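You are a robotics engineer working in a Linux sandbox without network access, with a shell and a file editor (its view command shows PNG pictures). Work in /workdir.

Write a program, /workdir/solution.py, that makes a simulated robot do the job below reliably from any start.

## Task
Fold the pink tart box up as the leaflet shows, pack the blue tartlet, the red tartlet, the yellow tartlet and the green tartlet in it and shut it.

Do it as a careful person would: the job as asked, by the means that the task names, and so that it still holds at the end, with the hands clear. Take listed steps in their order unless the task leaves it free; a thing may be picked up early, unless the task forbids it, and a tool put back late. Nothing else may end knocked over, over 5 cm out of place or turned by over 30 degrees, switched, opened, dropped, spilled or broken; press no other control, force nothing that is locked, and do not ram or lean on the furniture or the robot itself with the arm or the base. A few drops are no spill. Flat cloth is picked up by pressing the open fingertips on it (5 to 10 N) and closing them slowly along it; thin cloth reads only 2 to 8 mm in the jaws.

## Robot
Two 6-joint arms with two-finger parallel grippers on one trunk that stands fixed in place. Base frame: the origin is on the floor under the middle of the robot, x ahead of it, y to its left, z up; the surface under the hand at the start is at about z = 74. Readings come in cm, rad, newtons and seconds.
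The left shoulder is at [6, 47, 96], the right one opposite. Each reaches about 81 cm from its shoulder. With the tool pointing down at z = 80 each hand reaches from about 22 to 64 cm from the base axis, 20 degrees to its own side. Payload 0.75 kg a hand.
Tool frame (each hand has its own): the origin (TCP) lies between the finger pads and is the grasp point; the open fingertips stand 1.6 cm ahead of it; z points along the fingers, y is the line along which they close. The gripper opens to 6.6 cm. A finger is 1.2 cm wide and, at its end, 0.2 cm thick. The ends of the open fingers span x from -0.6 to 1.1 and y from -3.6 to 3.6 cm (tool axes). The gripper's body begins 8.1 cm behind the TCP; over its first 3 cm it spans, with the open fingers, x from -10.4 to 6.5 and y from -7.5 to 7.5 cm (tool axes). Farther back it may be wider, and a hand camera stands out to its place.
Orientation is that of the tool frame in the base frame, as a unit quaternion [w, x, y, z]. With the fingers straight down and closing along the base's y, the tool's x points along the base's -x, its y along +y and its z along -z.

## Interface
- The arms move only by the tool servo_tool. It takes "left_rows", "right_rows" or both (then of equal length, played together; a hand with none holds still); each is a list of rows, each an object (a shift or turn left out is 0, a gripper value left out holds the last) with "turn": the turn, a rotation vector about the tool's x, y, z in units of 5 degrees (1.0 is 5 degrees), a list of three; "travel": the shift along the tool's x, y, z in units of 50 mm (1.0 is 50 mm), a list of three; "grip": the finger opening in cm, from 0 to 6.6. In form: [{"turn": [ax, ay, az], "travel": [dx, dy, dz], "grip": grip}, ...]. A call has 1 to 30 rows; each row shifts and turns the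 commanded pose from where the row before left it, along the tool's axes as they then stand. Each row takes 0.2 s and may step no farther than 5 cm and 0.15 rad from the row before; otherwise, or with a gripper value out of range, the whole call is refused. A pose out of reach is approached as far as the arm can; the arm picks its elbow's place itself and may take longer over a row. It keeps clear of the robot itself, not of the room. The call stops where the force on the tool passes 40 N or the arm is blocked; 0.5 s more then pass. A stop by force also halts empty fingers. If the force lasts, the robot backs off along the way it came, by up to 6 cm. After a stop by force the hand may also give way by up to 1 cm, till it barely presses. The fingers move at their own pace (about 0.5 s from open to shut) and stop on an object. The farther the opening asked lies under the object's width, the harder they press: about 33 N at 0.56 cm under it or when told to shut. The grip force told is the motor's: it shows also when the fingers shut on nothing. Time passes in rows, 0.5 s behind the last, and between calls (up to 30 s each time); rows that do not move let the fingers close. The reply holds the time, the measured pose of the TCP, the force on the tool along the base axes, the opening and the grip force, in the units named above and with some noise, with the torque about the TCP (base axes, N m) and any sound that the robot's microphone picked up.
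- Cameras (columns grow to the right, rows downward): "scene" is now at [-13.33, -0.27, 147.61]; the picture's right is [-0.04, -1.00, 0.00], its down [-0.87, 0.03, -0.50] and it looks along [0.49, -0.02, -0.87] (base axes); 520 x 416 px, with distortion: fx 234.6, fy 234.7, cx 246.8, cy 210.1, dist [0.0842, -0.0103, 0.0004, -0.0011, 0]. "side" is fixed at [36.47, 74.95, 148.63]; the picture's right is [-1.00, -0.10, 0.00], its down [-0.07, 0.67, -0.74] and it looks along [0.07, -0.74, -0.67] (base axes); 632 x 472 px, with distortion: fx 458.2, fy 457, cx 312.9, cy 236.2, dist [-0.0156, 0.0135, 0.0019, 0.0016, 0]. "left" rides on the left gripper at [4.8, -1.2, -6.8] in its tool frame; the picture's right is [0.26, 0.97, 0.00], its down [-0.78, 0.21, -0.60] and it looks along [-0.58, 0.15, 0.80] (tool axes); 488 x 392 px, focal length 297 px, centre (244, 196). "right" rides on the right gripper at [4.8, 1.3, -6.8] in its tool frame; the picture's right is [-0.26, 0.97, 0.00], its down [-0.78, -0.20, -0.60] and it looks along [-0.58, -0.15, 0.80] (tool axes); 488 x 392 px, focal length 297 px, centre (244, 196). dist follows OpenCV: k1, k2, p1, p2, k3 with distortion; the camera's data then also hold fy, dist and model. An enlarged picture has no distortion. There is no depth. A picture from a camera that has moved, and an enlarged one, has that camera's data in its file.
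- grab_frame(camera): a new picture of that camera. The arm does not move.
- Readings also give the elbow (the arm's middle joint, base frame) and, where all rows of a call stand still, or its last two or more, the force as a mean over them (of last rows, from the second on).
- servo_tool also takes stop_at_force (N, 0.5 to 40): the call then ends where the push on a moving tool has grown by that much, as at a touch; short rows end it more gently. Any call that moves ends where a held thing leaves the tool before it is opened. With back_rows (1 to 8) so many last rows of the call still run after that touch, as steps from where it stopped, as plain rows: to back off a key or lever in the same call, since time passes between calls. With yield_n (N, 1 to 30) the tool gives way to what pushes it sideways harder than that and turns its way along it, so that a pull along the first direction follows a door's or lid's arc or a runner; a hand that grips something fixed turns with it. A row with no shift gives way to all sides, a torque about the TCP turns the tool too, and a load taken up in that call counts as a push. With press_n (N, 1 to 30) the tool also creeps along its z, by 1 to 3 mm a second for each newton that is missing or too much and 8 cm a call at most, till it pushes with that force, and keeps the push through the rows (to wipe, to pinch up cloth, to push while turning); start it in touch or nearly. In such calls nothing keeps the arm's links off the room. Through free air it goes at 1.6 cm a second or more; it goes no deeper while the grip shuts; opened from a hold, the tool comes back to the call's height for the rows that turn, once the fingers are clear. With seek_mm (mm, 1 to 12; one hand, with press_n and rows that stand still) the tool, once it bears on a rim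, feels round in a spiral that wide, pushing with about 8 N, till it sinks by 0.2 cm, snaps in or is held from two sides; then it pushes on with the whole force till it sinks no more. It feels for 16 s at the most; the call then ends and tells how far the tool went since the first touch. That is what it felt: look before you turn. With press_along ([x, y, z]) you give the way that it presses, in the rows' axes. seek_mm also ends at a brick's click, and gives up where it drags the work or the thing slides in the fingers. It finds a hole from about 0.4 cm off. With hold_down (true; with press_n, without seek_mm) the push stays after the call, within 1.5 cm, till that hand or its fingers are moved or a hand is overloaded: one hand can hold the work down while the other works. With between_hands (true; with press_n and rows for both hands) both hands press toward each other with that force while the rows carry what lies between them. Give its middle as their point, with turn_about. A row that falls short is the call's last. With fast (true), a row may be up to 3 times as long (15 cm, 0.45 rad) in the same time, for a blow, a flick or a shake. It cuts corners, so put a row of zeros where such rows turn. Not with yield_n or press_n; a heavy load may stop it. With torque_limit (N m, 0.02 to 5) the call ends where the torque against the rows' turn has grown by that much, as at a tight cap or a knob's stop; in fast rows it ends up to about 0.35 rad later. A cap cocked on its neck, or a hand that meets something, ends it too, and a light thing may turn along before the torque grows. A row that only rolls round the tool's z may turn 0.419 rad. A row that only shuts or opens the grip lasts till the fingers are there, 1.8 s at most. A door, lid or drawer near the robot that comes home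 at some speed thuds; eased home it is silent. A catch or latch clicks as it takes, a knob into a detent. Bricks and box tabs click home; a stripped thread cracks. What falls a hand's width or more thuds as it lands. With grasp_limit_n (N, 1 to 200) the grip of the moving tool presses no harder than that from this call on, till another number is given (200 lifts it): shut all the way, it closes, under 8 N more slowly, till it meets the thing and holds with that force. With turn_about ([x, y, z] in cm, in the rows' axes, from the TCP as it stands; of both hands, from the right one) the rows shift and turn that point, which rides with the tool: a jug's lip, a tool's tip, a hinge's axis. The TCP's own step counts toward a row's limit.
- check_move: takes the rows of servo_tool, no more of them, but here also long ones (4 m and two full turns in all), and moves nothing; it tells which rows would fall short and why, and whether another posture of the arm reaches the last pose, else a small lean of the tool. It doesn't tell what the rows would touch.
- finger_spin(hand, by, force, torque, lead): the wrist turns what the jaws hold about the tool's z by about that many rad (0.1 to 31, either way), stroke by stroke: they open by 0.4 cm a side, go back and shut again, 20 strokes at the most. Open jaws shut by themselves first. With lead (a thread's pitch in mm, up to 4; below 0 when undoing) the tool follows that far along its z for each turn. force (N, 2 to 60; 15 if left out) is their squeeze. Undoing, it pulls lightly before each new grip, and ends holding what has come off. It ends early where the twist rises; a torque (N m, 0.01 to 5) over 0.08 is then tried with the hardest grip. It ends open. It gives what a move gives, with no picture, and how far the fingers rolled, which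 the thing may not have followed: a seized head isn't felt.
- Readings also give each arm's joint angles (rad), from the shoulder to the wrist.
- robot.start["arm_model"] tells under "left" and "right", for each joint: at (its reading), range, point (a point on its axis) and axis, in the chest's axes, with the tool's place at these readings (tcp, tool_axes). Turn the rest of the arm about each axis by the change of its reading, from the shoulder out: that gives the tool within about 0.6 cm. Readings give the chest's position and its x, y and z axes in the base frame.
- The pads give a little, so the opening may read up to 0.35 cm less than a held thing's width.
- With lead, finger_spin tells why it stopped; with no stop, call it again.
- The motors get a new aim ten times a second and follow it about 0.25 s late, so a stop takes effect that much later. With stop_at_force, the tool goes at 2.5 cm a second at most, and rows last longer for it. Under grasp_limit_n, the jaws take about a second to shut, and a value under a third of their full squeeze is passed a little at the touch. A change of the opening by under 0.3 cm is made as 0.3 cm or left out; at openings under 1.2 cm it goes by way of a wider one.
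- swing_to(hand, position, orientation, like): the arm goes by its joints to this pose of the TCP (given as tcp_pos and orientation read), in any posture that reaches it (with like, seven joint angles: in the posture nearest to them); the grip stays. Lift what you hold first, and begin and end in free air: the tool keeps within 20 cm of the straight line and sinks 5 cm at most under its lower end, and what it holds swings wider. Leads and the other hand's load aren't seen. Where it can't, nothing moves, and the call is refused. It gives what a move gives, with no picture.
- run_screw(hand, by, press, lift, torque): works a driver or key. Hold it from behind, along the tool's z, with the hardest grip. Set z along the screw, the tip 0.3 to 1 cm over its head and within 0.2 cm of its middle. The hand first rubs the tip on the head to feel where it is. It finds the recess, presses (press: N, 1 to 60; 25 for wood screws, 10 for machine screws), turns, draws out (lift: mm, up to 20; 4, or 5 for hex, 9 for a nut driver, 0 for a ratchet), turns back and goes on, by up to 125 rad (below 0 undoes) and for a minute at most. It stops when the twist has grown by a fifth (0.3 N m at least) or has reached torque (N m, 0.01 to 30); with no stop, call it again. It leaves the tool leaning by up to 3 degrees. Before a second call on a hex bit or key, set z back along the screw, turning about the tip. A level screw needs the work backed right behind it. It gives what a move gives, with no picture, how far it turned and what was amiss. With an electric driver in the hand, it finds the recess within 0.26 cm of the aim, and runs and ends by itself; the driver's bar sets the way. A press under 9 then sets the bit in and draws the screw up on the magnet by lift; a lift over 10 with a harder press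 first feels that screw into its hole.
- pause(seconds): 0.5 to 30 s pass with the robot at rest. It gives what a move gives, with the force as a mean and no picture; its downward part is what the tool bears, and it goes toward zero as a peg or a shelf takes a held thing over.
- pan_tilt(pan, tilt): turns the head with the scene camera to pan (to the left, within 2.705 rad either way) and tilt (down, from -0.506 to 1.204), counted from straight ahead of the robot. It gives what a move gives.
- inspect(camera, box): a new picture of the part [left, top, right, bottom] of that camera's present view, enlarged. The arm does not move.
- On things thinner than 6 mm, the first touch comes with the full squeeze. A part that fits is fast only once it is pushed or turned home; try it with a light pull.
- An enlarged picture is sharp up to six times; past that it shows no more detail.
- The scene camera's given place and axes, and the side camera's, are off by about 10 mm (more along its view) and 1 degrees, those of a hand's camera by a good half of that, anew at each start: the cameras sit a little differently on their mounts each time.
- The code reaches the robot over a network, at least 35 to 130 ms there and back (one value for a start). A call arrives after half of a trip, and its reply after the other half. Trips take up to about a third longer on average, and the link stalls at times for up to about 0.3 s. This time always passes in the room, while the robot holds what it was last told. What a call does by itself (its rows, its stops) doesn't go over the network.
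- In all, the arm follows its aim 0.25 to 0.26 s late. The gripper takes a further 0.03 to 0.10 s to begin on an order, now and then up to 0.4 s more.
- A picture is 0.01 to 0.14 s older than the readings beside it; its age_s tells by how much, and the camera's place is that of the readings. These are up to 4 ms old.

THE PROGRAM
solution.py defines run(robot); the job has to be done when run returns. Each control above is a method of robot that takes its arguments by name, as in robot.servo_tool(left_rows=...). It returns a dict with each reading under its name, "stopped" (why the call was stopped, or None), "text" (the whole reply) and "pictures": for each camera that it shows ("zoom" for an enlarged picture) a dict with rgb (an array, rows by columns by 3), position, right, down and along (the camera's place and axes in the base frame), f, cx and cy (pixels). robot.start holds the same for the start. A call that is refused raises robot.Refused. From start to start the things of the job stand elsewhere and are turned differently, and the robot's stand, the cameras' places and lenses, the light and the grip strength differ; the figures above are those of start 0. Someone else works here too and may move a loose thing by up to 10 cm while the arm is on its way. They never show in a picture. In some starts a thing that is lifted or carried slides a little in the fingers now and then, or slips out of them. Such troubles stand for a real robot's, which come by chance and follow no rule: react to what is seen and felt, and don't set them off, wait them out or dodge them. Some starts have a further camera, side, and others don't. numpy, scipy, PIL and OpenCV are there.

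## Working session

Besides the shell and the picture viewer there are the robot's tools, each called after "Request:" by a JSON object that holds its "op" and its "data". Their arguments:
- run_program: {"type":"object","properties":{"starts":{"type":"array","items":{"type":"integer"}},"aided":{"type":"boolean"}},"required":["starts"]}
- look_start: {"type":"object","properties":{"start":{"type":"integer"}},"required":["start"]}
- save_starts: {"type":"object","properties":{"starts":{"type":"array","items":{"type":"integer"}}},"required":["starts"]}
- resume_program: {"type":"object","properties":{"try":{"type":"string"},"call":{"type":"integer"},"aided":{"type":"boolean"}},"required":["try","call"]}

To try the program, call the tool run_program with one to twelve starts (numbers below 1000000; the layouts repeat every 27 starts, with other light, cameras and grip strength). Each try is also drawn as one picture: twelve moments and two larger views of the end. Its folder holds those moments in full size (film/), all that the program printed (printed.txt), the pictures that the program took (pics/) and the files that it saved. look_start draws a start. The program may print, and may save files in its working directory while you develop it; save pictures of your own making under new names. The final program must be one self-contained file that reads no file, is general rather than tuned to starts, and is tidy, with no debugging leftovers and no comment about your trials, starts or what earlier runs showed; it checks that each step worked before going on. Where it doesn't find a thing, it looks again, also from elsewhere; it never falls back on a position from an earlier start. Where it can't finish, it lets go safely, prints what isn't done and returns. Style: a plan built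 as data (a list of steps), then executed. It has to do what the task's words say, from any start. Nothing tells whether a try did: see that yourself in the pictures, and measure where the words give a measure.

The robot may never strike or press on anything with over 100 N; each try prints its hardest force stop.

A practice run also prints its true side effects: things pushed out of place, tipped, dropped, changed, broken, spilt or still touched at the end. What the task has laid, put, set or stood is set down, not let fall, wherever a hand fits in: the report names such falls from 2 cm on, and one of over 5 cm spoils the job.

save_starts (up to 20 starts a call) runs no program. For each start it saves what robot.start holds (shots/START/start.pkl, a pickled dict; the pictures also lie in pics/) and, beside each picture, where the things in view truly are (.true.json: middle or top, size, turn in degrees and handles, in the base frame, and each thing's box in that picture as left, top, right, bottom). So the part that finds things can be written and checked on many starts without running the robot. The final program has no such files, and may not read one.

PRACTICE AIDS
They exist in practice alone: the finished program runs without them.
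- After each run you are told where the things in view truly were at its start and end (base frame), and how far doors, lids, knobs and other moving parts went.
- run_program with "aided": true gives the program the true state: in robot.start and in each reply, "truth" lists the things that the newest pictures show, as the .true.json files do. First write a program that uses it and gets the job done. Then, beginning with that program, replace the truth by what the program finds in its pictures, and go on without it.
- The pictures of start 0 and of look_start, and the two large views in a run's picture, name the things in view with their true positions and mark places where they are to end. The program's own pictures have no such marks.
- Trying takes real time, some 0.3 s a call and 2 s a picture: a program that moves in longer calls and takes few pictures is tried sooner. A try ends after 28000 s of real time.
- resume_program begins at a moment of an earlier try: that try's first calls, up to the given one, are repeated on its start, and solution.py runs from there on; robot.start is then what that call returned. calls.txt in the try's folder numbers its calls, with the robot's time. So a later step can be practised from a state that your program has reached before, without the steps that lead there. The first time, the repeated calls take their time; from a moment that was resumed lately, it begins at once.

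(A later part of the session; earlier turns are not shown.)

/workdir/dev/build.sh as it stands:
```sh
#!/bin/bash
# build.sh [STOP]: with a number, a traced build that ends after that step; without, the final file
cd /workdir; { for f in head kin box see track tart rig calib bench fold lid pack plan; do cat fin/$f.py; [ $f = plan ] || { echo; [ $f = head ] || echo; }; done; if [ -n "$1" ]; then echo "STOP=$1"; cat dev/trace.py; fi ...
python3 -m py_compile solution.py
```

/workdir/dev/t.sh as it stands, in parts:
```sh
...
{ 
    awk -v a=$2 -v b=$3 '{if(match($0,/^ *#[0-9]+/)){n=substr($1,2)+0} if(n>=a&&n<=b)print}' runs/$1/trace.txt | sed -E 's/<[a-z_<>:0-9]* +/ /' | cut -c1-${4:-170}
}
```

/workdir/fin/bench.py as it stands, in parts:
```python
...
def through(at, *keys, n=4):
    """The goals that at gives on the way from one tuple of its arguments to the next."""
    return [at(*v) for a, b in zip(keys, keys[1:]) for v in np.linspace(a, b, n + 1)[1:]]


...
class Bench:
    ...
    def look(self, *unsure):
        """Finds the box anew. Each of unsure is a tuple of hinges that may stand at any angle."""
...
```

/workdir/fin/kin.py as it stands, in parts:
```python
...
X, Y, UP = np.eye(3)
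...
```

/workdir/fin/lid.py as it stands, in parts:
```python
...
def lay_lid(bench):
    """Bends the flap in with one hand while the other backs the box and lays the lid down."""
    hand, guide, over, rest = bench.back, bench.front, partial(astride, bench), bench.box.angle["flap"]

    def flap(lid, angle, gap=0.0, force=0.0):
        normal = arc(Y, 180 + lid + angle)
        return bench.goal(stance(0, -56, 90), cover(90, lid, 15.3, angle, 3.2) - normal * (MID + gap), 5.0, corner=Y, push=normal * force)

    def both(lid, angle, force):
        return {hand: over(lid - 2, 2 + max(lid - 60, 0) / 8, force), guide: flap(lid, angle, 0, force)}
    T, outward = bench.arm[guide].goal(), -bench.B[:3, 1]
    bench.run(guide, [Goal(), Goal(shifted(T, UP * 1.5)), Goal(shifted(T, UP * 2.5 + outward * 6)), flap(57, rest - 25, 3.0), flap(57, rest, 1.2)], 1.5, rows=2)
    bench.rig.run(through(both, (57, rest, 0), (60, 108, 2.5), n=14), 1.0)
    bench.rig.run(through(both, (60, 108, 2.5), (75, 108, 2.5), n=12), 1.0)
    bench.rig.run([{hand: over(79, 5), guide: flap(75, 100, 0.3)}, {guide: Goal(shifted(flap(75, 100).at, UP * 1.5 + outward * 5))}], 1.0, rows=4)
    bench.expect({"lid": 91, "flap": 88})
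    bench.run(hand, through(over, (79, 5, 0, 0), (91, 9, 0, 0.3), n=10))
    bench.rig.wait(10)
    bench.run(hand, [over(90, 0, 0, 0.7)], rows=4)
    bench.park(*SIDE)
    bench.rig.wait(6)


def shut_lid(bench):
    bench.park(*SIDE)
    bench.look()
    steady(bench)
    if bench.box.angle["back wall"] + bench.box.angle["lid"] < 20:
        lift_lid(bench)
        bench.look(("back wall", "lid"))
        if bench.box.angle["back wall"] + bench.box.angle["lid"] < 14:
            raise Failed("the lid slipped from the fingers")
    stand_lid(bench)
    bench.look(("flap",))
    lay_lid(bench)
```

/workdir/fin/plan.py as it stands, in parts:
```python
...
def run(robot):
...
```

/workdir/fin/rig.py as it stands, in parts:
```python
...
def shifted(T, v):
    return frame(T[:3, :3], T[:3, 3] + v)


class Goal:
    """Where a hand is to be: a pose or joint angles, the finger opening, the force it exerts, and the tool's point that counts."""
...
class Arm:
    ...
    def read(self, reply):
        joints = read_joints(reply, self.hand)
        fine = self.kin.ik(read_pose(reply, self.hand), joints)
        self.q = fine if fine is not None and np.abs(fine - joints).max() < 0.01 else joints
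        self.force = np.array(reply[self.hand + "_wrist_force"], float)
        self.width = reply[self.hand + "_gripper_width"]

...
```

```bash
cd /workdir; python3 - <<'EOF'
p='fin/lid.py'; s=open(p).read()
s=s.replace('''    hand, guide, over, rest = bench.back, bench.front, partial(astride, bench), bench.box.angle["flap"]
''','''    hand, guide, over = bench.back, bench.front, partial(astride, bench)
    rest, sag = bench.box.angle["flap"], np.clip(bench.box.angle["lid"] - 55.5, 0, 8)
''')
s=s.replace('''    def both(lid, angle, force):
        return {hand: over(lid - 2, 2''','''    def both(lid, angle, force, raise_by):
        return {hand: over(lid - 2 - raise_by, 2''')
s=s.replace('''    bench.run(guide, [Goal(), Goal(shifted(T, UP * 1.5)), Goal(shifted(T, UP * 2.5 + outward * 6)), flap(57, rest - 25, 3.0), flap(57, rest, 1.2)], 1.5, rows=2)
    bench.rig.run(through(both, (57, rest, 0), (60, 108, 2.5), n=14), 1.0)
    bench.rig.run(through(both, (60, 108, 2.5), (75, 108, 2.5), n=12), 1.0)
''','''    bench.run(hand, [over(54 - sag, 2.2, 0, 0.1)], rows=2)
    bench.run(guide, [Goal(), Goal(shifted(T, UP * 1.5)), Goal(shifted(T, UP * 2.5 + outward * 6)), Goal(shifted(T, UP * 7.5 + outward * 7)),
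                      flap(57, rest - 25, 3.0), flap(57, rest, 1.2)], 1.5, rows=2)
    bench.rig.run(through(both, (57, rest, 0, sag), (60, 108, 2.5, sag), n=14), 1.0)
    bench.rig.run(through(both, (60, 108, 2.5, sag), (75, 108, 2.5, 0), n=12), 1.0)
''')
s=s.replace('''    bench.look(("flap",))
    lay_lid''','''    bench.look(("lid",), ("flap",))
    lay_lid''')
open(p,'w').write(s)
EOF
: > dev/hook; : > dev/resume; dev/build.sh 99; FROM=20 K=0.011 LOAD=.1 NOEW=1 BOX="(39.8,-4,0.026)" python3 dev/sim.py 25 | cut -c1-200; grep lay_lid /tmp/sim25_0/trace.txt | head -7 | sed -E 's/<[a-z_<>:0-9]* +/ /; s/(blu|red|yel|gre)=[-0-9.,]+ ?//g' | cut -c1-210
```

```text
20 #405 t859 l and shut the lid  bw=89(89) lid=93(93) flap=85(85) fw=93(93) nw=96(96) 39.9,-3.0,2 
== sim 25 time 859 calls 42 pics 0 real 25
#433 lay_lid:1405 L -0.4,5.9,7.2 e-0.4,-0.2,0.3 g6.18 P2 F6 | | Lfp-bw:3 Lfm-lid:2 Rfp-wt:7 Rfm-wt:6 bw-ls:2 bw-rs:2
#434 lay_lid:1406 R 0.0,-8.4,13.7 e0.0,-0.0,0.0 g5.00 P0 F0 | wt=90 flap=61 box=39.9,-3.0,2 | Lfp-bw:3 Lfm-lid:2 Rfp-wt:6 Rfm-wt:4 bw-ls:1 bw-rs:1
#435 lay_lid:1408 L -0.3,5.8,7.0 e-0.3,-0.2,0.2 g6.06 P4 F5 R 0.1,-6.2,10.1 e0.1,-0.1,0.0 g5.00 P2 F3 | lid=54 flap=109 | Lfp-bw:3 Lfm-lid:3 Rfp-lf:3 bw-ls:1 bw-rs:1 Rfm-lf:1
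#436 lay_lid:1409 L -0.3,5.5,6.4 e-0.3,-0.2,0.2 g5.88 P5 F7 R 0.1,-6.9,6.4 e0.1,-0.1,0.1 g5.00 P2 F4 | lid=69 flap=110 | Lfp-bw:5 Lfm-lid:7 Rfp-lf:3 Rfm-lf:2 bw-ls:1 bw-rs:1 Rfp-wt:2 Rfm-wt:1
#437 lay_lid:1410 L -0.2,5.4,6.2 e-0.2,-0.2,0.3 g5.78 P5 F7 R -0.0,-12.3,7.8 e-0.0,0.0,0.0 g5.00 P0 F0 | ffe=89 frw=89 lid=74 flap=100 fw=93 box=39.9,-3.1,2 | Lfm-lid:11 Rfp-wt:2 Rfp-lf:1 Rfm-wt:7 Rfm-lf:3 blue
#438 lay_lid:1412 L -0.3,5.5,5.2 e-0.3,-0.2,-0.2 g5.87 P9 F8 | nfe=87 ffe=87 frw=90 bw=91 lid=92 flap=86 box=39.9,-3.0,2 | Lfm-lid:8 blue-box:1 box-red:1 iw-rfe:2 iw-lf:3 box-lf:2
#439 lay_lid:1413 | nfe=88 ffe=88 | Lfm-lid:8 box-lf:2 box-red:1 iw-rfe:1 iw-lf:2
```

Request:
{"op": "run_program", "data": {"starts": [19,21,22,23,24,25,26,0,7,28,39,47], "aided": true}}

```text
start 19: the program ran to its end; ended at 1231 s after 647 calls; force stops 1, the hardest at 40 N; side effects: none; picture: runs/058_start19/film.png
truly, at the start (base frame, cm): pink tart box middle [45.3, -9.1, 74.1], turned 11.0 degrees; blue tartlet middle [49.0, 30.1, 75.4], turned 93.0 degrees; pink tart box inside top [45.3, -8.9, 74.3], turned 11.0 degrees; red tartlet middle [47.8, 38.6, 75.4], turned -136.0 degrees; yellow tartlet middle [56.1, -43.4, 75.4], turned 68.0 degrees; green tartlet middle [39.5, -42.1, 75.4], turned 64.0 degrees; pink tart box left front ear middle [36.6, -21.8, 74.1], turned to -0.0 degrees (shut 90.0, open 0.0); pink tart box left side middle [34.5, -11.3, 74.1], turned to -0.0 degrees (shut 90.0, open 0.0); pink tart box front wall middle [47.5, -19.9, 74.1], turned to -0.0 degrees (shut 90.0, open 0.0); pink tart box wall top middle [48.1, -23.0, 74.1], turned to -0.0 degrees (shut 90.0, open 0.0); pink tart box inner wall middle [48.7, -26.1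, 74.1], turned to -0.0 degrees (shut 90.0, open 0.0); pink tart box left lid wing middle [31.3, 10.4, 74.1], turned to 0.0 degrees (shut 90.0, open 0.0); pink tart box left back ear middle [32.4, -0.7, 74.1], turned to 0.0 degrees (shut 90.0, open 0.0); pink tart box lid middle [41.0, 12.0, 74.1], turned to 0.0 degrees (shut 90.0, open 0.0); pink tart box back wall middle [43.1, 1.7, 74.1], turned to -0.0 degrees (shut 90.0, open 0.0); pink tart box right front ear middle [58.2, -17.5, 74.1], turned to -0.0 degrees (shut 90.0, open 0.0)
truly, at the end (base frame, cm): pink tart box middle [40.2, -4.6, 74.1], turned 0.0 degrees; blue tartlet middle [43.1, -6.3, 75.7], turned 10.0 degrees; red tartlet middle [36.6, -6.3, 75.7], turned -145.0 degrees; yellow tartlet middle [43.3, -0.3, 75.7], turned 116.0 degrees; green tartlet middle [36.9, 0.0, 75.7], turned 164.0 degrees; pink tart box wall top middle [40.3, -12.5, 79.8], turned to 92.6 degrees (shut 90.0, open 0.0); pink tart box left front ear middle [35.1, -12.5, 77.0], turned to 89.6 degrees (shut 90.0, open 0.0); pink tart box front wall middle [40.3, -12.8, 77.0], turned to 89.5 degrees (shut 90.0, open 0.0); pink tart box inner wall middle [40.3, -12.1, 77.0], turned to 86.7 degrees (shut 90.0, open 0.0); pink tart box lid flap middle [40.3, -11.7, 76.8], turned to 85.4 degrees (shut 90.0, open 0.0); pink tart box right front ear middle [45.5, -12.4, 77.0], turned to 89.6 degrees (shut 90.0, open 0.0); pink tart box left side middle [32.1, -4.7, 77.0], turned to 89.8 degrees (shut 90.0, open 0.0); pink tart box left lid wing middle [32.6, -4.2, 77.3], turned to 91.8 degrees (shut 90.0, open 0.0); pink tart box lid middle [40.2, -3.9, 79.5], turned to 94.4 degrees (shut 90.0, open 0.0); pink tart box left back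 ear middle [35.0, 3.1, 77.0], turned to 90.0 degrees (shut 90.0, open 0.0); pink tart box back wall middle [40.2, 3.6, 77.0], turned to 88.0 degrees (shut 90.0, open 0.0)
truly, parts that move: pink tart box left front ear turns from 90 (shut) to 0 (open) degrees: -0 at the start, -56.7 to 155.2 on the way, 89.6 at the end; pink tart box left side turns from 90 (shut) to 0 (open) degrees: -0 at the start, -0 to 154.3 on the way, 89.8 at the end; pink tart box front wall turns from 90 (shut) to 0 (open) degrees: -0 at the start, -0.2 to 90.5 on the way, 89.5 at the end; pink tart box wall top turns from 90 (shut) to 0 (open) degrees: -0 at the start, -2.6 to 94.2 on the way, 92.6 at the end; pink tart box inner wall turns from 90 (shut) to 0 (open) degrees: -0 at the start, -0 to 136.1 on the way, 86.7 at the end; pink tart box left lid wing turns from 90 (shut) to 0 (open) degrees: 0 at the start, 0 to 162.6 on the way, 91.8 at the end; pink tart box left back ear turns from 90 (shut) to 0 (open) degrees: 0 at the start, -56.6 to 157.2 on the way, 90 at the end; pink tart box lid turns from 90 (shut) to 0 (open) degrees: 0 at the start, -0.4 to 94.4 on the way, 94.4 at the end

start 21: the program ran to its end; ended at 1172 s after 626 calls; force stops 0; side effects: none; picture: runs/058_start21/film.png
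truly, at the start (base frame, cm): pink tart box middle [42.4, -15.0, 74.1], turned 28.0 degrees; blue tartlet middle [38.5, 25.6, 75.4], turned 41.0 degrees; pink tart box inside top [42.3, -14.9, 74.3], turned 28.0 degrees; red tartlet middle [55.3, 23.6, 75.4], turned 19.0 degrees; yellow tartlet middle [36.5, -37.8, 75.4], turned 11.0 degrees; green tartlet middle [64.9, -40.5, 75.4], turned -102.0 degrees; pink tart box left side middle [32.7, -20.3, 74.1], turned to -0.0 degrees (shut 90.0, open 0.0); pink tart box left front ear middle [37.9, -29.7, 74.1], turned to -0.0 degrees (shut 90.0, open 0.0); pink tart box lid flap middle [27.3, 12.7, 74.1], turned to 0.0 degrees (shut 90.0, open 0.0); pink tart box lid middle [32.1, 3.9, 74.1], turned to -0.0 degrees (shut 90.0, open 0.0); pink tart box left lid wing middle [23.3, -0.5, 74.1], turned to 0.0 degrees (shut 90.0, open 0.0); pink tart box front wall middle [47.7, -24.7, 74.1], turned to -0.0 degrees (shut 90.0, open 0.0); pink tart box right lid wing middle [40.7, 8.9, 74.1], turned to 0.0 degrees (shut 90.0, open 0.0); pink tart box left back ear middle [27.6, -10.8, 74.1], turned to 0.0 degrees (shut 90.0, open 0.0); pink tart box wall top middle [49.2, -27.5, 74.1], turned to -0.0 degrees (shut 90.0, open 0.0); pink tart box inner wall middle [50.7, -30.3, 74.1], turned to -0.0 degrees (shut 90.0, open 0.0)
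truly, at the end (base frame, cm): pink tart box middle [38.7, -3.6, 74.1], turned 2.0 degrees; blue tartlet middle [41.7, -5.0, 75.7], turned -28.0 degrees; pink tart box inside top [38.7, -3.4, 74.3], turned 2.0 degrees; red tartlet middle [34.6, -5.6, 75.7], turned -104.0 degrees; yellow tartlet middle [42.0, 1.1, 75.7], turned 8.0 degrees; green tartlet middle [35.8, 0.9, 75.7], turned 21.0 degrees; pink tart box wall top middle [38.9, -11.4, 79.8], turned to 90.6 degrees (shut 90.0, open 0.0); pink tart box left front ear middle [33.7, -11.5, 77.0], turned to 89.6 degrees (shut 90.0, open 0.0); pink tart box front wall middle [38.9, -11.7, 77.0], turned to 89.5 degrees (shut 90.0, open 0.0); pink tart box inner wall middle [38.9, -11.0, 77.0], turned to 88.7 degrees (shut 90.0, open 0.0); pink tart box lid flap middle [38.9, -10.6, 76.8], turned to 85.4 degrees (shut 90.0, open 0.0); pink tart box right front ear middle [44.2, -11.3, 77.0], turned to 89.6 degrees (shut 90.0, open 0.0); pink tart box left side middle [30.6, -3.8, 77.0], turned to 89.7 degrees (shut 90.0, open 0.0); pink tart box left lid wing middle [31.0, -3.3, 77.3], turned to 88.2 degrees (shut 90.0, open 0.0); pink tart box lid middle [38.7, -2.9, 79.5], turned to 94.4 degrees (shut 90.0, open 0.0); pink tart box left back ear middle [33.3, 4.2, 77.0], turned to 89.5 degrees (shut 90.0, open 0.0)
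truly, parts that move: pink tart box left side turns from 90 (shut) to 0 (open) degrees: -0 at the start, -0 to 154.8 on the way, 89.7 at the end; pink tart box left front ear turns from 90 (shut) to 0 (open) degrees: -0 at the start, -58.5 to 155.2 on the way, 89.6 at the end; pink tart box lid flap turns from 90 (shut) to 0 (open) degrees: 0 at the start, 0 to 123.9 on the way, 85.4 at the end; pink tart box lid turns from 90 (shut) to 0 (open) degrees: -0 at the start, -0.4 to 94.4 on the way, 94.4 at the end; pink tart box left lid wing turns from 90 (shut) to 0 (open) degrees: 0 at the start, 0 to 161.2 on the way, 88.2 at the end; pink tart box front wall turns from 90 (shut) to 0 (open) degrees: -0 at the start, -0.2 to 90.6 on the way, 89.5 at the end; pink tart box right lid wing turns from 90 (shut) to 0 (open) degrees: 0 at the start, 0 to 166 on the way, 97.5 at the end; pink tart box left back ear turns from 90 (shut) to 0 (open) degrees: 0 at the start, -58.5 to 151.6 on the way, 89.5 at the end

start 22: the program ran to its end; ended at 1107 s after 578 calls; force stops 0; side effects: none; picture: runs/058_start22/film.png
truly, at the start (base frame, cm): pink tart box middle [42.6, -5.4, 74.1], turned 4.0 degrees; blue tartlet middle [41.3, 34.7, 75.4], turned -26.0 degrees; pink tart box inside top [42.6, -5.3, 74.3], turned 4.0 degrees; red tartlet middle [51.4, 34.5, 75.4], turned -76.0 degrees; yellow tartlet middle [42.4, -34.0, 75.4], turned -140.0 degrees; green tartlet middle [63.2, -25.0, 75.4], turned 173.0 degrees; pink tart box left front ear middle [32.3, -16.8, 74.1], turned to -0.0 degrees (shut 90.0, open 0.0); pink tart box left side middle [31.6, -6.1, 74.1], turned to -0.0 degrees (shut 90.0, open 0.0); pink tart box front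 wall middle [43.3, -16.4, 74.1], turned to -0.0 degrees (shut 90.0, open 0.0); pink tart box wall top middle [43.5, -19.6, 74.1], turned to -0.0 degrees (shut 90.0, open 0.0); pink tart box inner wall middle [43.7, -22.8, 74.1], turned to -0.0 degrees (shut 90.0, open 0.0); pink tart box left back ear middle [31.0, 4.6, 74.1], turned to 0.0 degrees (shut 90.0, open 0.0); pink tart box back wall middle [42.0, 5.6, 74.1], turned to -0.0 degrees (shut 90.0, open 0.0); pink tart box left lid wing middle [31.4, 15.8, 74.1], turned to 0.0 degrees (shut 90.0, open 0.0); pink tart box right front ear middle [54.3, -15.5, 74.1], turned to -0.0 degrees (shut 90.0, open 0.0); pink tart box right side middle [53.6, -4.7, 74.1], turned to -0.0 degrees (shut 90.0, open 0.0)
truly, at the end (base frame, cm): pink tart box middle [39.5, -3.8, 74.1], turned 1.0 degrees; blue tartlet middle [42.6, -5.7, 75.7], turned -99.0 degrees; pink tart box inside top [39.5, -3.6, 74.3], turned 1.0 degrees; red tartlet middle [36.1, -5.7, 75.7], turned -80.0 degrees; yellow tartlet middle [42.7, 0.9, 75.7], turned -107.0 degrees; green tartlet middle [35.9, 0.8, 75.7], turned -69.0 degrees; pink tart box wall top middle [39.7, -11.6, 79.8], turned to 91.7 degrees (shut 90.0, open 0.0); pink tart box left front ear middle [34.5, -11.7, 77.0], turned to 89.6 degrees (shut 90.0, open 0.0); pink tart box front wall middle [39.7, -11.9, 77.0], turned to 89.5 degrees (shut 90.0, open 0.0); pink tart box inner wall middle [39.7, -11.2, 77.0], turned to 87.5 degrees (shut 90.0, open 0.0); pink tart box lid flap middle [39.7, -10.8, 76.8], turned to 85.4 degrees (shut 90.0, open 0.0); pink tart box right front ear middle [44.9, -11.5, 77.0], turned to 89.6 degrees (shut 90.0, open 0.0); pink tart box left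 side middle [31.4, -3.9, 77.0], turned to 89.7 degrees (shut 90.0, open 0.0); pink tart box left lid wing middle [31.8, -3.5, 77.3], turned to 89.8 degrees (shut 90.0, open 0.0); pink tart box lid middle [39.5, -3.1, 79.5], turned to 94.5 degrees (shut 90.0, open 0.0); pink tart box left back ear middle [34.1, 4.0, 77.0], turned to 89.5 degrees (shut 90.0, open 0.0)
truly, parts that move: pink tart box left front ear turns from 90 (shut) to 0 (open) degrees: -0 at the start, -53.5 to 154 on the way, 89.6 at the end; pink tart box left side turns from 90 (shut) to 0 (open) degrees: -0 at the start, -0 to 153.4 on the way, 89.7 at the end; pink tart box front wall turns from 90 (shut) to 0 (open) degrees: -0 at the start, -0.2 to 90.6 on the way, 89.5 at the end; pink tart box wall top turns from 90 (shut) to 0 (open) degrees: -0 at the start, -2.7 to 93.4 on the way, 91.7 at the end; pink tart box inner wall turns from 90 (shut) to 0 (open) degrees: -0 at the start, -0 to 134.5 on the way, 87.5 at the end; pink tart box left back ear turns from 90 (shut) to 0 (open) degrees: 0 at the start, -53.5 to 154.7 on the way, 89.5 at the end; pink tart box back wall turns from 90 (shut) to 0 (open) degrees: -0 at the start, -0.2 to 90.5 on the way, 88 at the end; pink tart box left lid wing turns from 90 (shut) to 0 (open) degrees: 0 at the start, 0 to 161.7 on the way, 89.8 at the end

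start 23: the program ran to its end; ended at 1396 s after 728 calls; force stops 0; side effects: none; picture: runs/058_start23/film.png
truly, at the start (base frame, cm): pink tart box middle [47.2, -3.0, 74.1], turned 21.0 degrees; blue tartlet middle [56.4, 22.4, 75.4], turned 117.0 degrees; pink tart box inside top [47.1, -2.8, 74.3], turned 21.0 degrees; red tartlet middle [58.9, 39.8, 75.4], turned 66.0 degrees; yellow tartlet middle [40.6, -24.2, 75.4], turned -99.0 degrees; green tartlet middle [30.7, -18.7, 75.4], turned 159.0 degrees; pink tart box left side middle [36.9, -6.9, 74.1], turned to -0.0 degrees (shut 90.0, open 0.0); pink tart box left lid wing middle [30.2, 14.0, 74.1], turned to 0.0 degrees (shut 90.0, open 0.0); pink tart box left front ear middle [40.7, -16.9, 74.1], turned to -0.0 degrees (shut 90.0, open 0.0); pink tart box lid middle [39.5, 17.2, 74.1], turned to 0.0 degrees (shut 90.0, open 0.0); pink tart box left back ear middle [33.1, 3.2, 74.1], turned to 0.0 degrees (shut 90.0, open 0.0); pink tart box lid flap middle [36.0, 26.5, 74.1], turned to 0.0 degrees (shut 90.0, open 0.0); pink tart box back wall middle [43.3, 7.4, 74.1], turned to -0.0 degrees (shut 90.0, open 0.0); pink tart box front wall middle [51.1, -13.3, 74.1], turned to -0.0 degrees (shut 90.0, open 0.0); pink tart box right lid wing middle [48.7, 21.0, 74.1], turned to 0.0 degrees (shut 90.0, open 0.0); pink tart box wall top middle [52.2, -16.3, 74.1], turned to -0.0 degrees (shut 90.0, open 0.0)
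truly, at the end (base frame, cm): pink tart box middle [39.9, -4.2, 74.1], turned -4.0 degrees; blue tartlet middle [36.9, -6.1, 75.7], turned 113.0 degrees; pink tart box inside top [39.9, -4.0, 74.3], turned -4.0 degrees; red tartlet middle [43.3, -6.0, 75.7], turned 27.0 degrees; yellow tartlet middle [43.4, 0.5, 75.7], turned -83.0 degrees; green tartlet middle [36.9, 0.2, 75.7], turned -160.0 degrees; pink tart box wall top middle [39.4, -12.0, 79.8], turned to 92.7 degrees (shut 90.0, open 0.0); pink tart box left front ear middle [34.2, -11.7, 77.0], turned to 89.6 degrees (shut 90.0, open 0.0); pink tart box front wall middle [39.4, -12.4, 77.0], turned to 89.5 degrees (shut 90.0, open 0.0); pink tart box inner wall middle [39.4, -11.6, 77.0], turned to 86.6 degrees (shut 90.0, open 0.0); pink tart box lid flap middle [39.5, -11.2, 76.8], turned to 85.4 degrees (shut 90.0, open 0.0); pink tart box right front ear middle [44.6, -12.3, 77.0], turned to 89.6 degrees (shut 90.0, open 0.0); pink tart box left back ear middle [35.2, 4.0, 77.0], turned to 90.0 degrees (shut 90.0, open 0.0); pink tart box lid middle [39.9, -3.5, 79.5], turned to 94.4 degrees (shut 90.0, open 0.0); pink tart box back wall middle [40.4, 4.1, 77.0], turned to 88.0 degrees (shut 90.0, open 0.0); pink tart box left side middle [31.8, -3.7, 77.0], turned to 90.5 degrees (shut 90.0, open 0.0)
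truly, parts that move: pink tart box left side turns from 90 (shut) to 0 (open) degrees: -0 at the start, -0 to 154.2 on the way, 90.5 at the end; pink tart box left lid wing turns from 90 (shut) to 0 (open) degrees: 0 at the start, 0 to 152.8 on the way, 89.3 at the end; pink tart box left front ear turns from 90 (shut) to 0 (open) degrees: -0 at the start, -56.1 to 155.5 on the way, 89.6 at the end; pink tart box lid turns from 90 (shut) to 0 (open) degrees: 0 at the start, -0.3 to 94.4 on the way, 94.4 at the end; pink tart box left back ear turns from 90 (shut) to 0 (open) degrees: 0 at the start, -56 to 155 on the way, 90 at the end; pink tart box lid flap turns from 90 (shut) to 0 (open) degrees: 0 at the start, 0 to 126.1 on the way, 85.4 at the end; pink tart box back wall turns from 90 (shut) to 0 (open) degrees: -0 at the start, -0.3 to 90.5 on the way, 88 at the end; pink tart box front wall turns from 90 (shut) to 0 (open) degrees: -0 at the start, -0.1 to 90.6 on the way, 89.5 at the end

start 24: the program ran to its end; ended at 1100 s after 578 calls; force stops 0; side effects: none; picture: runs/058_start24/film.png
truly, at the start (base frame, cm): pink tart box middle [41.1, -7.4, 74.1], turned -7.0 degrees; blue tartlet middle [54.7, 37.9, 75.4], turned -136.0 degrees; pink tart box inside top [41.1, -7.2, 74.3], turned -7.0 degrees; red tartlet middle [31.7, 29.9, 75.4], turned -167.0 degrees; yellow tartlet middle [38.2, -37.0, 75.4], turned 125.0 degrees; green tartlet middle [56.9, -28.3, 75.4], turned -146.0 degrees; pink tart box wall top middle [39.2, -21.5, 74.1], turned to -0.0 degrees (shut 90.0, open 0.0); pink tart box inner wall middle [38.8, -24.6, 74.1], turned to -0.0 degrees (shut 90.0, open 0.0); pink tart box front wall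 middle [39.7, -18.4, 74.1], turned to -0.0 degrees (shut 90.0, open 0.0); pink tart box left front ear middle [28.8, -16.7, 74.1], turned to -0.0 degrees (shut 90.0, open 0.0); pink tart box left lid wing middle [34.1, 15.5, 74.1], turned to 0.0 degrees (shut 90.0, open 0.0); pink tart box left back ear middle [31.6, 4.7, 74.1], turned to 0.0 degrees (shut 90.0, open 0.0); pink tart box right front ear middle [50.6, -19.5, 74.1], turned to -0.0 degrees (shut 90.0, open 0.0); pink tart box lid middle [43.9, 13.9, 74.1], turned to 0.0 degrees (shut 90.0, open 0.0); pink tart box left side middle [30.2, -6.0, 74.1], turned to -0.0 degrees (shut 90.0, open 0.0); pink tart box back wall middle [42.5, 3.5, 74.1], turned to -0.0 degrees (shut 90.0, open 0.0)
truly, at the end (base frame, cm): pink tart box middle [39.1, -4.0, 74.1], turned 1.0 degrees; blue tartlet middle [42.1, -5.9, 75.7], turned 179.0 degrees; pink tart box inside top [39.1, -3.8, 74.3], turned 1.0 degrees; red tartlet middle [35.7, -6.0, 75.7], turned 165.0 degrees; yellow tartlet middle [42.1, 0.5, 75.7], turned 131.0 degrees; green tartlet middle [35.5, 0.5, 75.7], turned -32.0 degrees; pink tart box wall top middle [39.2, -11.8, 79.8], turned to 92.5 degrees (shut 90.0, open 0.0); pink tart box left front ear middle [34.0, -11.9, 77.0], turned to 89.6 degrees (shut 90.0, open 0.0); pink tart box front wall middle [39.2, -12.2, 77.0], turned to 89.5 degrees (shut 90.0, open 0.0); pink tart box inner wall middle [39.2, -11.4, 77.0], turned to 86.8 degrees (shut 90.0, open 0.0); pink tart box lid flap middle [39.2, -11.0, 76.8], turned to 85.3 degrees (shut 90.0, open 0.0); pink tart box right front ear middle [44.4, -11.8, 77.0], turned to 89.6 degrees (shut 90.0, open 0.0); pink tart box left side middle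 [30.9, -4.0, 77.0], turned to 89.7 degrees (shut 90.0, open 0.0); pink tart box lid middle [39.1, -3.3, 79.5], turned to 94.5 degrees (shut 90.0, open 0.0); pink tart box left lid wing middle [31.4, -3.6, 77.3], turned to 90.7 degrees (shut 90.0, open 0.0); pink tart box left back ear middle [33.8, 3.8, 77.0], turned to 90.2 degrees (shut 90.0, open 0.0)
truly, parts that move: pink tart box wall top turns from 90 (shut) to 0 (open) degrees: -0 at the start, -2.7 to 94.2 on the way, 92.5 at the end; pink tart box inner wall turns from 90 (shut) to 0 (open) degrees: -0 at the start, -0 to 130 on the way, 86.8 at the end; pink tart box front wall turns from 90 (shut) to 0 (open) degrees: -0 at the start, -0.2 to 90.5 on the way, 89.5 at the end; pink tart box left front ear turns from 90 (shut) to 0 (open) degrees: -0 at the start, -49 to 154.2 on the way, 89.6 at the end; pink tart box left lid wing turns from 90 (shut) to 0 (open) degrees: 0 at the start, 0 to 158.9 on the way, 90.7 at the end; pink tart box left back ear turns from 90 (shut) to 0 (open) degrees: 0 at the start, -48.9 to 153.6 on the way, 90.2 at the end; pink tart box right front ear turns from 90 (shut) to 0 (open) degrees: -0 at the start, -72.2 to 157 on the way, 89.6 at the end; pink tart box lid turns from 90 (shut) to 0 (open) degrees: 0 at the start, -0.4 to 94.5 on the way, 94.5 at the end

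start 25: the program ran to its end; ended at 1312 s after 683 calls; force stops 1, the hardest at 42 N; side effects: none; picture: runs/058_start25/film.png
truly, at the start (base frame, cm): pink tart box middle [37.1, -6.0, 74.1], turned 5.0 degrees; blue tartlet middle [40.7, 36.2, 75.4], turned -72.0 degrees; pink tart box inside top [37.1, -5.8, 74.3], turned 5.0 degrees; red tartlet middle [49.4, 30.6, 75.4], turned 43.0 degrees; yellow tartlet middle [31.8, -40.3, 75.4], turned 9.0 degrees; green tartlet middle [42.1, -41.3, 75.4], turned -137.0 degrees; pink tart box back wall middle [36.1, 5.0, 74.1], turned to -0.0 degrees (shut 90.0, open 0.0); pink tart box lid middle [35.2, 15.5, 74.1], turned to 0.0 degrees (shut 90.0, open 0.0); pink tart box left back ear middle [25.2, 3.8, 74.1], turned to 0.0 degrees (shut 90.0, open 0.0); pink tart box right back ear middle [47.1, 5.7, 74.1], turned to 0.0 degrees (shut 90.0, open 0.0); pink tart box left lid wing middle [25.3, 15.0, 74.1], turned to 0.0 degrees (shut 90.0, open 0.0); pink tart box right lid wing middle [45.1, 16.7, 74.1], turned to 0.0 degrees (shut 90.0, open 0.0); pink tart box left side middle [26.1, -6.9, 74.1], turned to -0.0 degrees (shut 90.0, open 0.0); pink tart box left front ear middle [27.1, -17.6, 74.1], turned to -0.0 degrees (shut 90.0, open 0.0); pink tart box front wall middle [38.0, -17.0, 74.1], turned to -0.0 degrees (shut 90.0, open 0.0); pink tart box wall top middle [38.3, -20.1, 74.1], turned to -0.0 degrees (shut 90.0, open 0.0)
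truly, at the end (base frame, cm): pink tart box middle [38.2, -3.6, 74.1], turned -3.0 degrees; blue tartlet middle [35.3, -5.4, 75.7], turned -129.0 degrees; pink tart box inside top [38.3, -3.5, 74.3], turned -3.0 degrees; red tartlet middle [41.5, -5.7, 75.7], turned -1.0 degrees; yellow tartlet middle [41.4, 0.4, 75.7], turned -2.0 degrees; green tartlet middle [34.8, 0.9, 75.7], turned -16.0 degrees; pink tart box wall top middle [37.8, -11.5, 79.8], turned to 92.6 degrees (shut 90.0, open 0.0); pink tart box left front ear middle [32.6, -11.2, 77.0], turned to 89.6 degrees (shut 90.0, open 0.0); pink tart box front wall middle [37.8, -11.8, 77.0], turned to 89.5 degrees (shut 90.0, open 0.0); pink tart box inner wall middle [37.9, -11.1, 77.0], turned to 86.7 degrees (shut 90.0, open 0.0); pink tart box lid flap middle [37.9, -10.7, 77.0], turned to 86.2 degrees (shut 90.0, open 0.0); pink tart box right front ear middle [43.0, -11.7, 77.0], turned to 89.6 degrees (shut 90.0, open 0.0); pink tart box left back ear middle [33.4, 4.5, 77.0], turned to 89.6 degrees (shut 90.0, open 0.0); pink tart box back wall middle [38.7, 4.6, 77.0], turned to 87.9 degrees (shut 90.0, open 0.0); pink tart box lid middle [38.3, -2.9, 79.6], turned to 93.7 degrees (shut 90.0, open 0.0); pink tart box left side middle [30.1, -3.2, 77.0], turned to 89.7 degrees (shut 90.0, open 0.0)
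truly, parts that move: pink tart box back wall turns from 90 (shut) to 0 (open) degrees: -0 at the start, -0.3 to 90.5 on the way, 87.9 at the end; pink tart box lid turns from 90 (shut) to 0 (open) degrees: 0 at the start, -0.4 to 93.7 on the way, 93.7 at the end; pink tart box left back ear turns from 90 (shut) to 0 (open) degrees: 0 at the start, -48.2 to 153.6 on the way, 89.6 at the end; pink tart box right back ear turns from 90 (shut) to 0 (open) degrees: 0 at the start, -69.2 to 157.3 on the way, 89.5 at the end; pink tart box left lid wing turns from 90 (shut) to 0 (open) degrees: 0 at the start, 0 to 158.7 on the way, 88.5 at the end; pink tart box right lid wing turns from 90 (shut) to 0 (open) degrees: 0 at the start, 0 to 167.2 on the way, 97 at the end; pink tart box left side turns from 90 (shut) to 0 (open) degrees: -0 at the start, -0 to 151.9 on the way, 89.7 at the end; pink tart box left front ear turns from 90 (shut) to 0 (open) degrees: -0 at the start, -48.3 to 154.9 on the way, 89.6 at the end

start 26: the program ran to its end; ended at 1167 s after 618 calls; force stops 0; side effects: none; picture: runs/058_start26/film.png
truly, at the start (base frame, cm): pink tart box middle [39.4, 11.4, 74.1], turned 36.0 degrees; blue tartlet middle [31.2, 47.2, 75.4], turned 12.0 degrees; pink tart box inside top [39.3, 11.6, 74.3], turned 36.0 degrees; red tartlet middle [58.6, 40.0, 75.4], turned -155.0 degrees; yellow tartlet middle [52.4, -21.8, 75.4], turned 158.0 degrees; green tartlet middle [43.4, -23.7, 75.4], turned -108.0 degrees; pink tart box left front ear middle [36.8, -3.7, 74.1], turned to -0.0 degrees (shut 90.0, open 0.0); pink tart box left side middle [30.5, 5.0, 74.1], turned to -0.0 degrees (shut 90.0, open 0.0); pink tart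 box front wall middle [45.8, 2.5, 74.1], turned to -0.0 degrees (shut 90.0, open 0.0); pink tart box wall top middle [47.7, -0.1, 74.1], turned to -0.0 degrees (shut 90.0, open 0.0); pink tart box inner wall middle [49.6, -2.6, 74.1], turned to -0.0 degrees (shut 90.0, open 0.0); pink tart box back wall middle [32.9, 20.4, 74.1], turned to -0.0 degrees (shut 90.0, open 0.0); pink tart box right back ear middle [42.0, 26.6, 74.1], turned to 0.0 degrees (shut 90.0, open 0.0); pink tart box lid middle [26.7, 28.9, 74.1], turned to -0.0 degrees (shut 90.0, open 0.0); pink tart box right lid wing middle [34.6, 35.0, 74.1], turned to 0.0 degrees (shut 90.0, open 0.0); pink tart box right side middle [48.3, 17.9, 74.1], turned to -0.0 degrees (shut 90.0, open 0.0)
truly, at the end (base frame, cm): pink tart box middle [39.8, -4.4, 74.1], turned 3.0 degrees; blue tartlet middle [42.9, -6.4, 75.7], turned -104.0 degrees; pink tart box inside top [39.7, -4.3, 74.3], turned 3.0 degrees; red tartlet middle [36.4, -6.7, 75.7], turned -166.0 degrees; yellow tartlet middle [42.5, -0.1, 75.7], turned -176.0 degrees; green tartlet middle [35.8, -0.3, 75.7], turned -41.0 degrees; pink tart box wall top middle [40.2, -12.3, 79.8], turned to 92.7 degrees (shut 90.0, open 0.0); pink tart box left front ear middle [35.0, -12.6, 77.0], turned to 89.6 degrees (shut 90.0, open 0.0); pink tart box front wall middle [40.2, -12.6, 77.0], turned to 89.5 degrees (shut 90.0, open 0.0); pink tart box inner wall middle [40.2, -11.9, 77.0], turned to 86.6 degrees (shut 90.0, open 0.0); pink tart box lid flap middle [40.2, -11.5, 77.3], turned to 87.2 degrees (shut 90.0, open 0.0); pink tart box left side middle [31.6, -4.9, 77.0], turned to 90.2 degrees (shut 90.0, open 0.0); pink tart box left lid wing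 middle [32.0, -4.5, 77.6], turned to 89.3 degrees (shut 90.0, open 0.0); pink tart box lid middle [39.7, -3.7, 79.8], turned to 92.6 degrees (shut 90.0, open 0.0); pink tart box back wall middle [39.3, 3.8, 77.0], turned to 87.8 degrees (shut 90.0, open 0.0); pink tart box left back ear middle [34.1, 3.1, 77.0], turned to 90.0 degrees (shut 90.0, open 0.0)
truly, parts that move: pink tart box left front ear turns from 90 (shut) to 0 (open) degrees: -0 at the start, -60.4 to 157 on the way, 89.6 at the end; pink tart box left side turns from 90 (shut) to 0 (open) degrees: -0 at the start, -0 to 155.4 on the way, 90.2 at the end; pink tart box front wall turns from 90 (shut) to 0 (open) degrees: -0 at the start, -0.2 to 90.6 on the way, 89.5 at the end; pink tart box wall top turns from 90 (shut) to 0 (open) degrees: -0 at the start, -2.4 to 94.1 on the way, 92.7 at the end; pink tart box inner wall turns from 90 (shut) to 0 (open) degrees: -0 at the start, -0 to 136.5 on the way, 86.6 at the end; pink tart box back wall turns from 90 (shut) to 0 (open) degrees: -0 at the start, -0.2 to 90.5 on the way, 87.8 at the end; pink tart box right back ear turns from 90 (shut) to 0 (open) degrees: 0 at the start, -74.6 to 156.4 on the way, 89.6 at the end; pink tart box lid turns from 90 (shut) to 0 (open) degrees: -0 at the start, -0.4 to 92.6 on the way, 92.6 at the end

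start 0: the program ran to its end; ended at 1208 s after 648 calls; force stops 0; side effects: none; picture: runs/058_start0/film.png
truly, at the start (base frame, cm): pink tart box middle [41.4, -17.4, 74.1], turned -6.0 degrees; blue tartlet middle [41.5, 23.2, 75.4], turned -20.0 degrees; pink tart box inside top [41.4, -17.2, 74.3], turned -6.0 degrees; red tartlet middle [43.9, 36.4, 75.4], turned 59.0 degrees; yellow tartlet middle [28.6, -50.3, 75.4], turned -179.0 degrees; green tartlet middle [59.4, -36.7, 75.4], turned -41.0 degrees; pink tart box front wall middle [40.3, -28.4, 74.1], turned to -0.0 degrees (shut 90.0, open 0.0); pink tart box wall top middle [40.0, -31.5, 74.1], turned to -0.0 degrees (shut 90.0, open 0.0); pink tart box left lid wing middle [33.7, 5.4, 74.1], turned to 0.0 degrees (shut 90.0, open 0.0); pink tart box inner wall middle [39.7, -34.7, 74.1], turned to -0.0 degrees (shut 90.0, open 0.0); pink tart box left front ear middle [29.4, -27.0, 74.1], turned to -0.0 degrees (shut 90.0, open 0.0); pink tart box left back ear middle [31.5, -5.6, 74.1], turned to 0.0 degrees (shut 90.0, open 0.0); pink tart box left side middle [30.4, -16.3, 74.1], turned to -0.0 degrees (shut 90.0, open 0.0); pink tart box right front ear middle [51.3, -29.2, 74.1], turned to -0.0 degrees (shut 90.0, open 0.0); pink tart box lid middle [43.5, 4.0, 74.1], turned to 0.0 degrees (shut 90.0, open 0.0); pink tart box right side middle [52.4, -18.5, 74.1], turned to -0.0 degrees (shut 90.0, open 0.0)
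truly, at the end (base frame, cm): pink tart box middle [40.4, -4.0, 74.1], turned 3.0 degrees; blue tartlet middle [43.6, -5.9, 75.7], turned -89.0 degrees; pink tart box inside top [40.4, -3.9, 74.3], turned 3.0 degrees; red tartlet middle [37.0, -6.2, 75.7], turned 69.0 degrees; yellow tartlet middle [37.5, -0.3, 75.7], turned -140.0 degrees; green tartlet middle [43.4, 0.2, 75.7], turned -6.0 degrees; pink tart box wall top middle [40.8, -11.9, 79.8], turned to 92.6 degrees (shut 90.0, open 0.0); pink tart box left front ear middle [35.5, -12.1, 77.0], turned to 89.6 degrees (shut 90.0, open 0.0); pink tart box front wall middle [40.8, -12.2, 77.0], turned to 89.5 degrees (shut 90.0, open 0.0); pink tart box inner wall middle [40.7, -11.5, 77.0], turned to 86.7 degrees (shut 90.0, open 0.0); pink tart box lid flap middle [40.7, -11.0, 76.8], turned to 85.5 degrees (shut 90.0, open 0.0); pink tart box right front ear middle [46.0, -11.6, 77.0], turned to 89.6 degrees (shut 90.0, open 0.0); pink tart box left side middle [32.2, -4.4, 77.0], turned to 89.8 degrees (shut 90.0, open 0.0); pink tart box left lid wing middle [32.7, -3.9, 77.3], turned to 89.3 degrees (shut 90.0, open 0.0); pink tart box lid middle [40.4, -3.3, 79.5], turned to 94.3 degrees (shut 90.0, open 0.0); pink tart box left back ear middle [34.8, 3.5, 77.0], turned to 89.9 degrees (shut 90.0, open 0.0)
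truly, parts that move: pink tart box front wall turns from 90 (shut) to 0 (open) degrees: -0 at the start, -0.2 to 90.5 on the way, 89.5 at the end; pink tart box wall top turns from 90 (shut) to 0 (open) degrees: -0 at the start, -2.7 to 94.2 on the way, 92.6 at the end; pink tart box left lid wing turns from 90 (shut) to 0 (open) degrees: 0 at the start, 0 to 164.4 on the way, 89.3 at the end; pink tart box inner wall turns from 90 (shut) to 0 (open) degrees: -0 at the start, -0 to 134.1 on the way, 86.7 at the end; pink tart box left front ear turns from 90 (shut) to 0 (open) degrees: -0 at the start, -66.8 to 155.6 on the way, 89.6 at the end; pink tart box left back ear turns from 90 (shut) to 0 (open) degrees: 0 at the start, -66.8 to 154.9 on the way, 89.9 at the end; pink tart box left side turns from 90 (shut) to 0 (open) degrees: -0 at the start, -0 to 157.5 on the way, 89.8 at the end; pink tart box right front ear turns from 90 (shut) to 0 (open) degrees: -0 at the start, -74.9 to 153.4 on the way, 89.6 at the end

start 7: the program ran to its end; ended at 1097 s after 605 calls; force stops 0; side effects: none; picture: runs/058_start7/film.png
truly, at the start (base frame, cm): pink tart box middle [32.3, -4.8, 74.1], turned 168.0 degrees; blue tartlet middle [28.4, 22.9, 75.4], turned -155.0 degrees; pink tart box inside top [32.2, -5.0, 74.3], turned 168.0 degrees; red tartlet middle [56.6, 16.4, 75.4], turned 98.0 degrees; yellow tartlet middle [52.8, -35.3, 75.4], turned -115.0 degrees; green tartlet middle [28.9, -51.6, 75.4], turned -130.0 degrees; pink tart box front wall middle [34.5, 6.0, 74.1], turned to -0.0 degrees (shut 90.0, open 0.0); pink tart box wall top middle [35.2, 9.1, 74.1], turned to -0.0 degrees (shut 90.0, open 0.0); pink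 tart box inner wall middle [35.8, 12.2, 74.1], turned to -0.0 degrees (shut 90.0, open 0.0); pink tart box left front ear middle [45.2, 3.5, 74.1], turned to -0.0 degrees (shut 90.0, open 0.0); pink tart box right front ear middle [23.7, 8.0, 74.1], turned to -0.0 degrees (shut 90.0, open 0.0); pink tart box left side middle [43.1, -7.0, 74.1], turned to -0.0 degrees (shut 90.0, open 0.0); pink tart box right side middle [21.5, -2.5, 74.1], turned to -0.0 degrees (shut 90.0, open 0.0); pink tart box back wall middle [30.0, -15.6, 74.1], turned to -0.0 degrees (shut 90.0, open 0.0); pink tart box left back ear middle [40.8, -17.6, 74.1], turned to 0.0 degrees (shut 90.0, open 0.0); pink tart box right back ear middle [19.3, -13.1, 74.1], turned to 0.0 degrees (shut 90.0, open 0.0)
truly, at the end (base frame, cm): pink tart box middle [39.5, 3.2, 74.1], turned 178.0 degrees; blue tartlet middle [42.7, -1.1, 75.7], turned 161.0 degrees; pink tart box inside top [39.5, 3.0, 74.3], turned 178.0 degrees; red tartlet middle [35.6, -1.0, 75.7], turned -7.0 degrees; yellow tartlet middle [42.5, 5.0, 75.7], turned -85.0 degrees; green tartlet middle [28.9, -51.6, 75.4], turned -130.0 degrees; pink tart box lid flap middle [38.3, -27.2, 76.2], turned to 58.4 degrees (shut 90.0, open 0.0); pink tart box right lid wing middle [31.1, -18.4, 76.4], turned to 93.4 degrees (shut 90.0, open 0.0); pink tart box lid middle [38.7, -18.3, 74.2], turned to -0.0 degrees (shut 90.0, open 0.0); pink tart box left lid wing middle [46.1, -18.9, 76.3], turned to 96.5 degrees (shut 90.0, open 0.0); pink tart box wall top middle [39.8, 11.0, 79.9], turned to 83.7 degrees (shut 90.0, open 0.0); pink tart box right front ear middle [34.6, 11.2, 77.0], turned to 89.6 degrees (shut 90.0, open 0.0); pink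 tart box front wall middle [39.8, 11.4, 77.0], turned to 89.5 degrees (shut 90.0, open 0.0); pink tart box inner wall middle [39.8, 10.7, 77.1], turned to 95.5 degrees (shut 90.0, open 0.0); pink tart box left front ear middle [45.0, 10.8, 77.0], turned to 89.6 degrees (shut 90.0, open 0.0); pink tart box back wall middle [39.1, -7.8, 74.2], turned to 0.0 degrees (shut 90.0, open 0.0)
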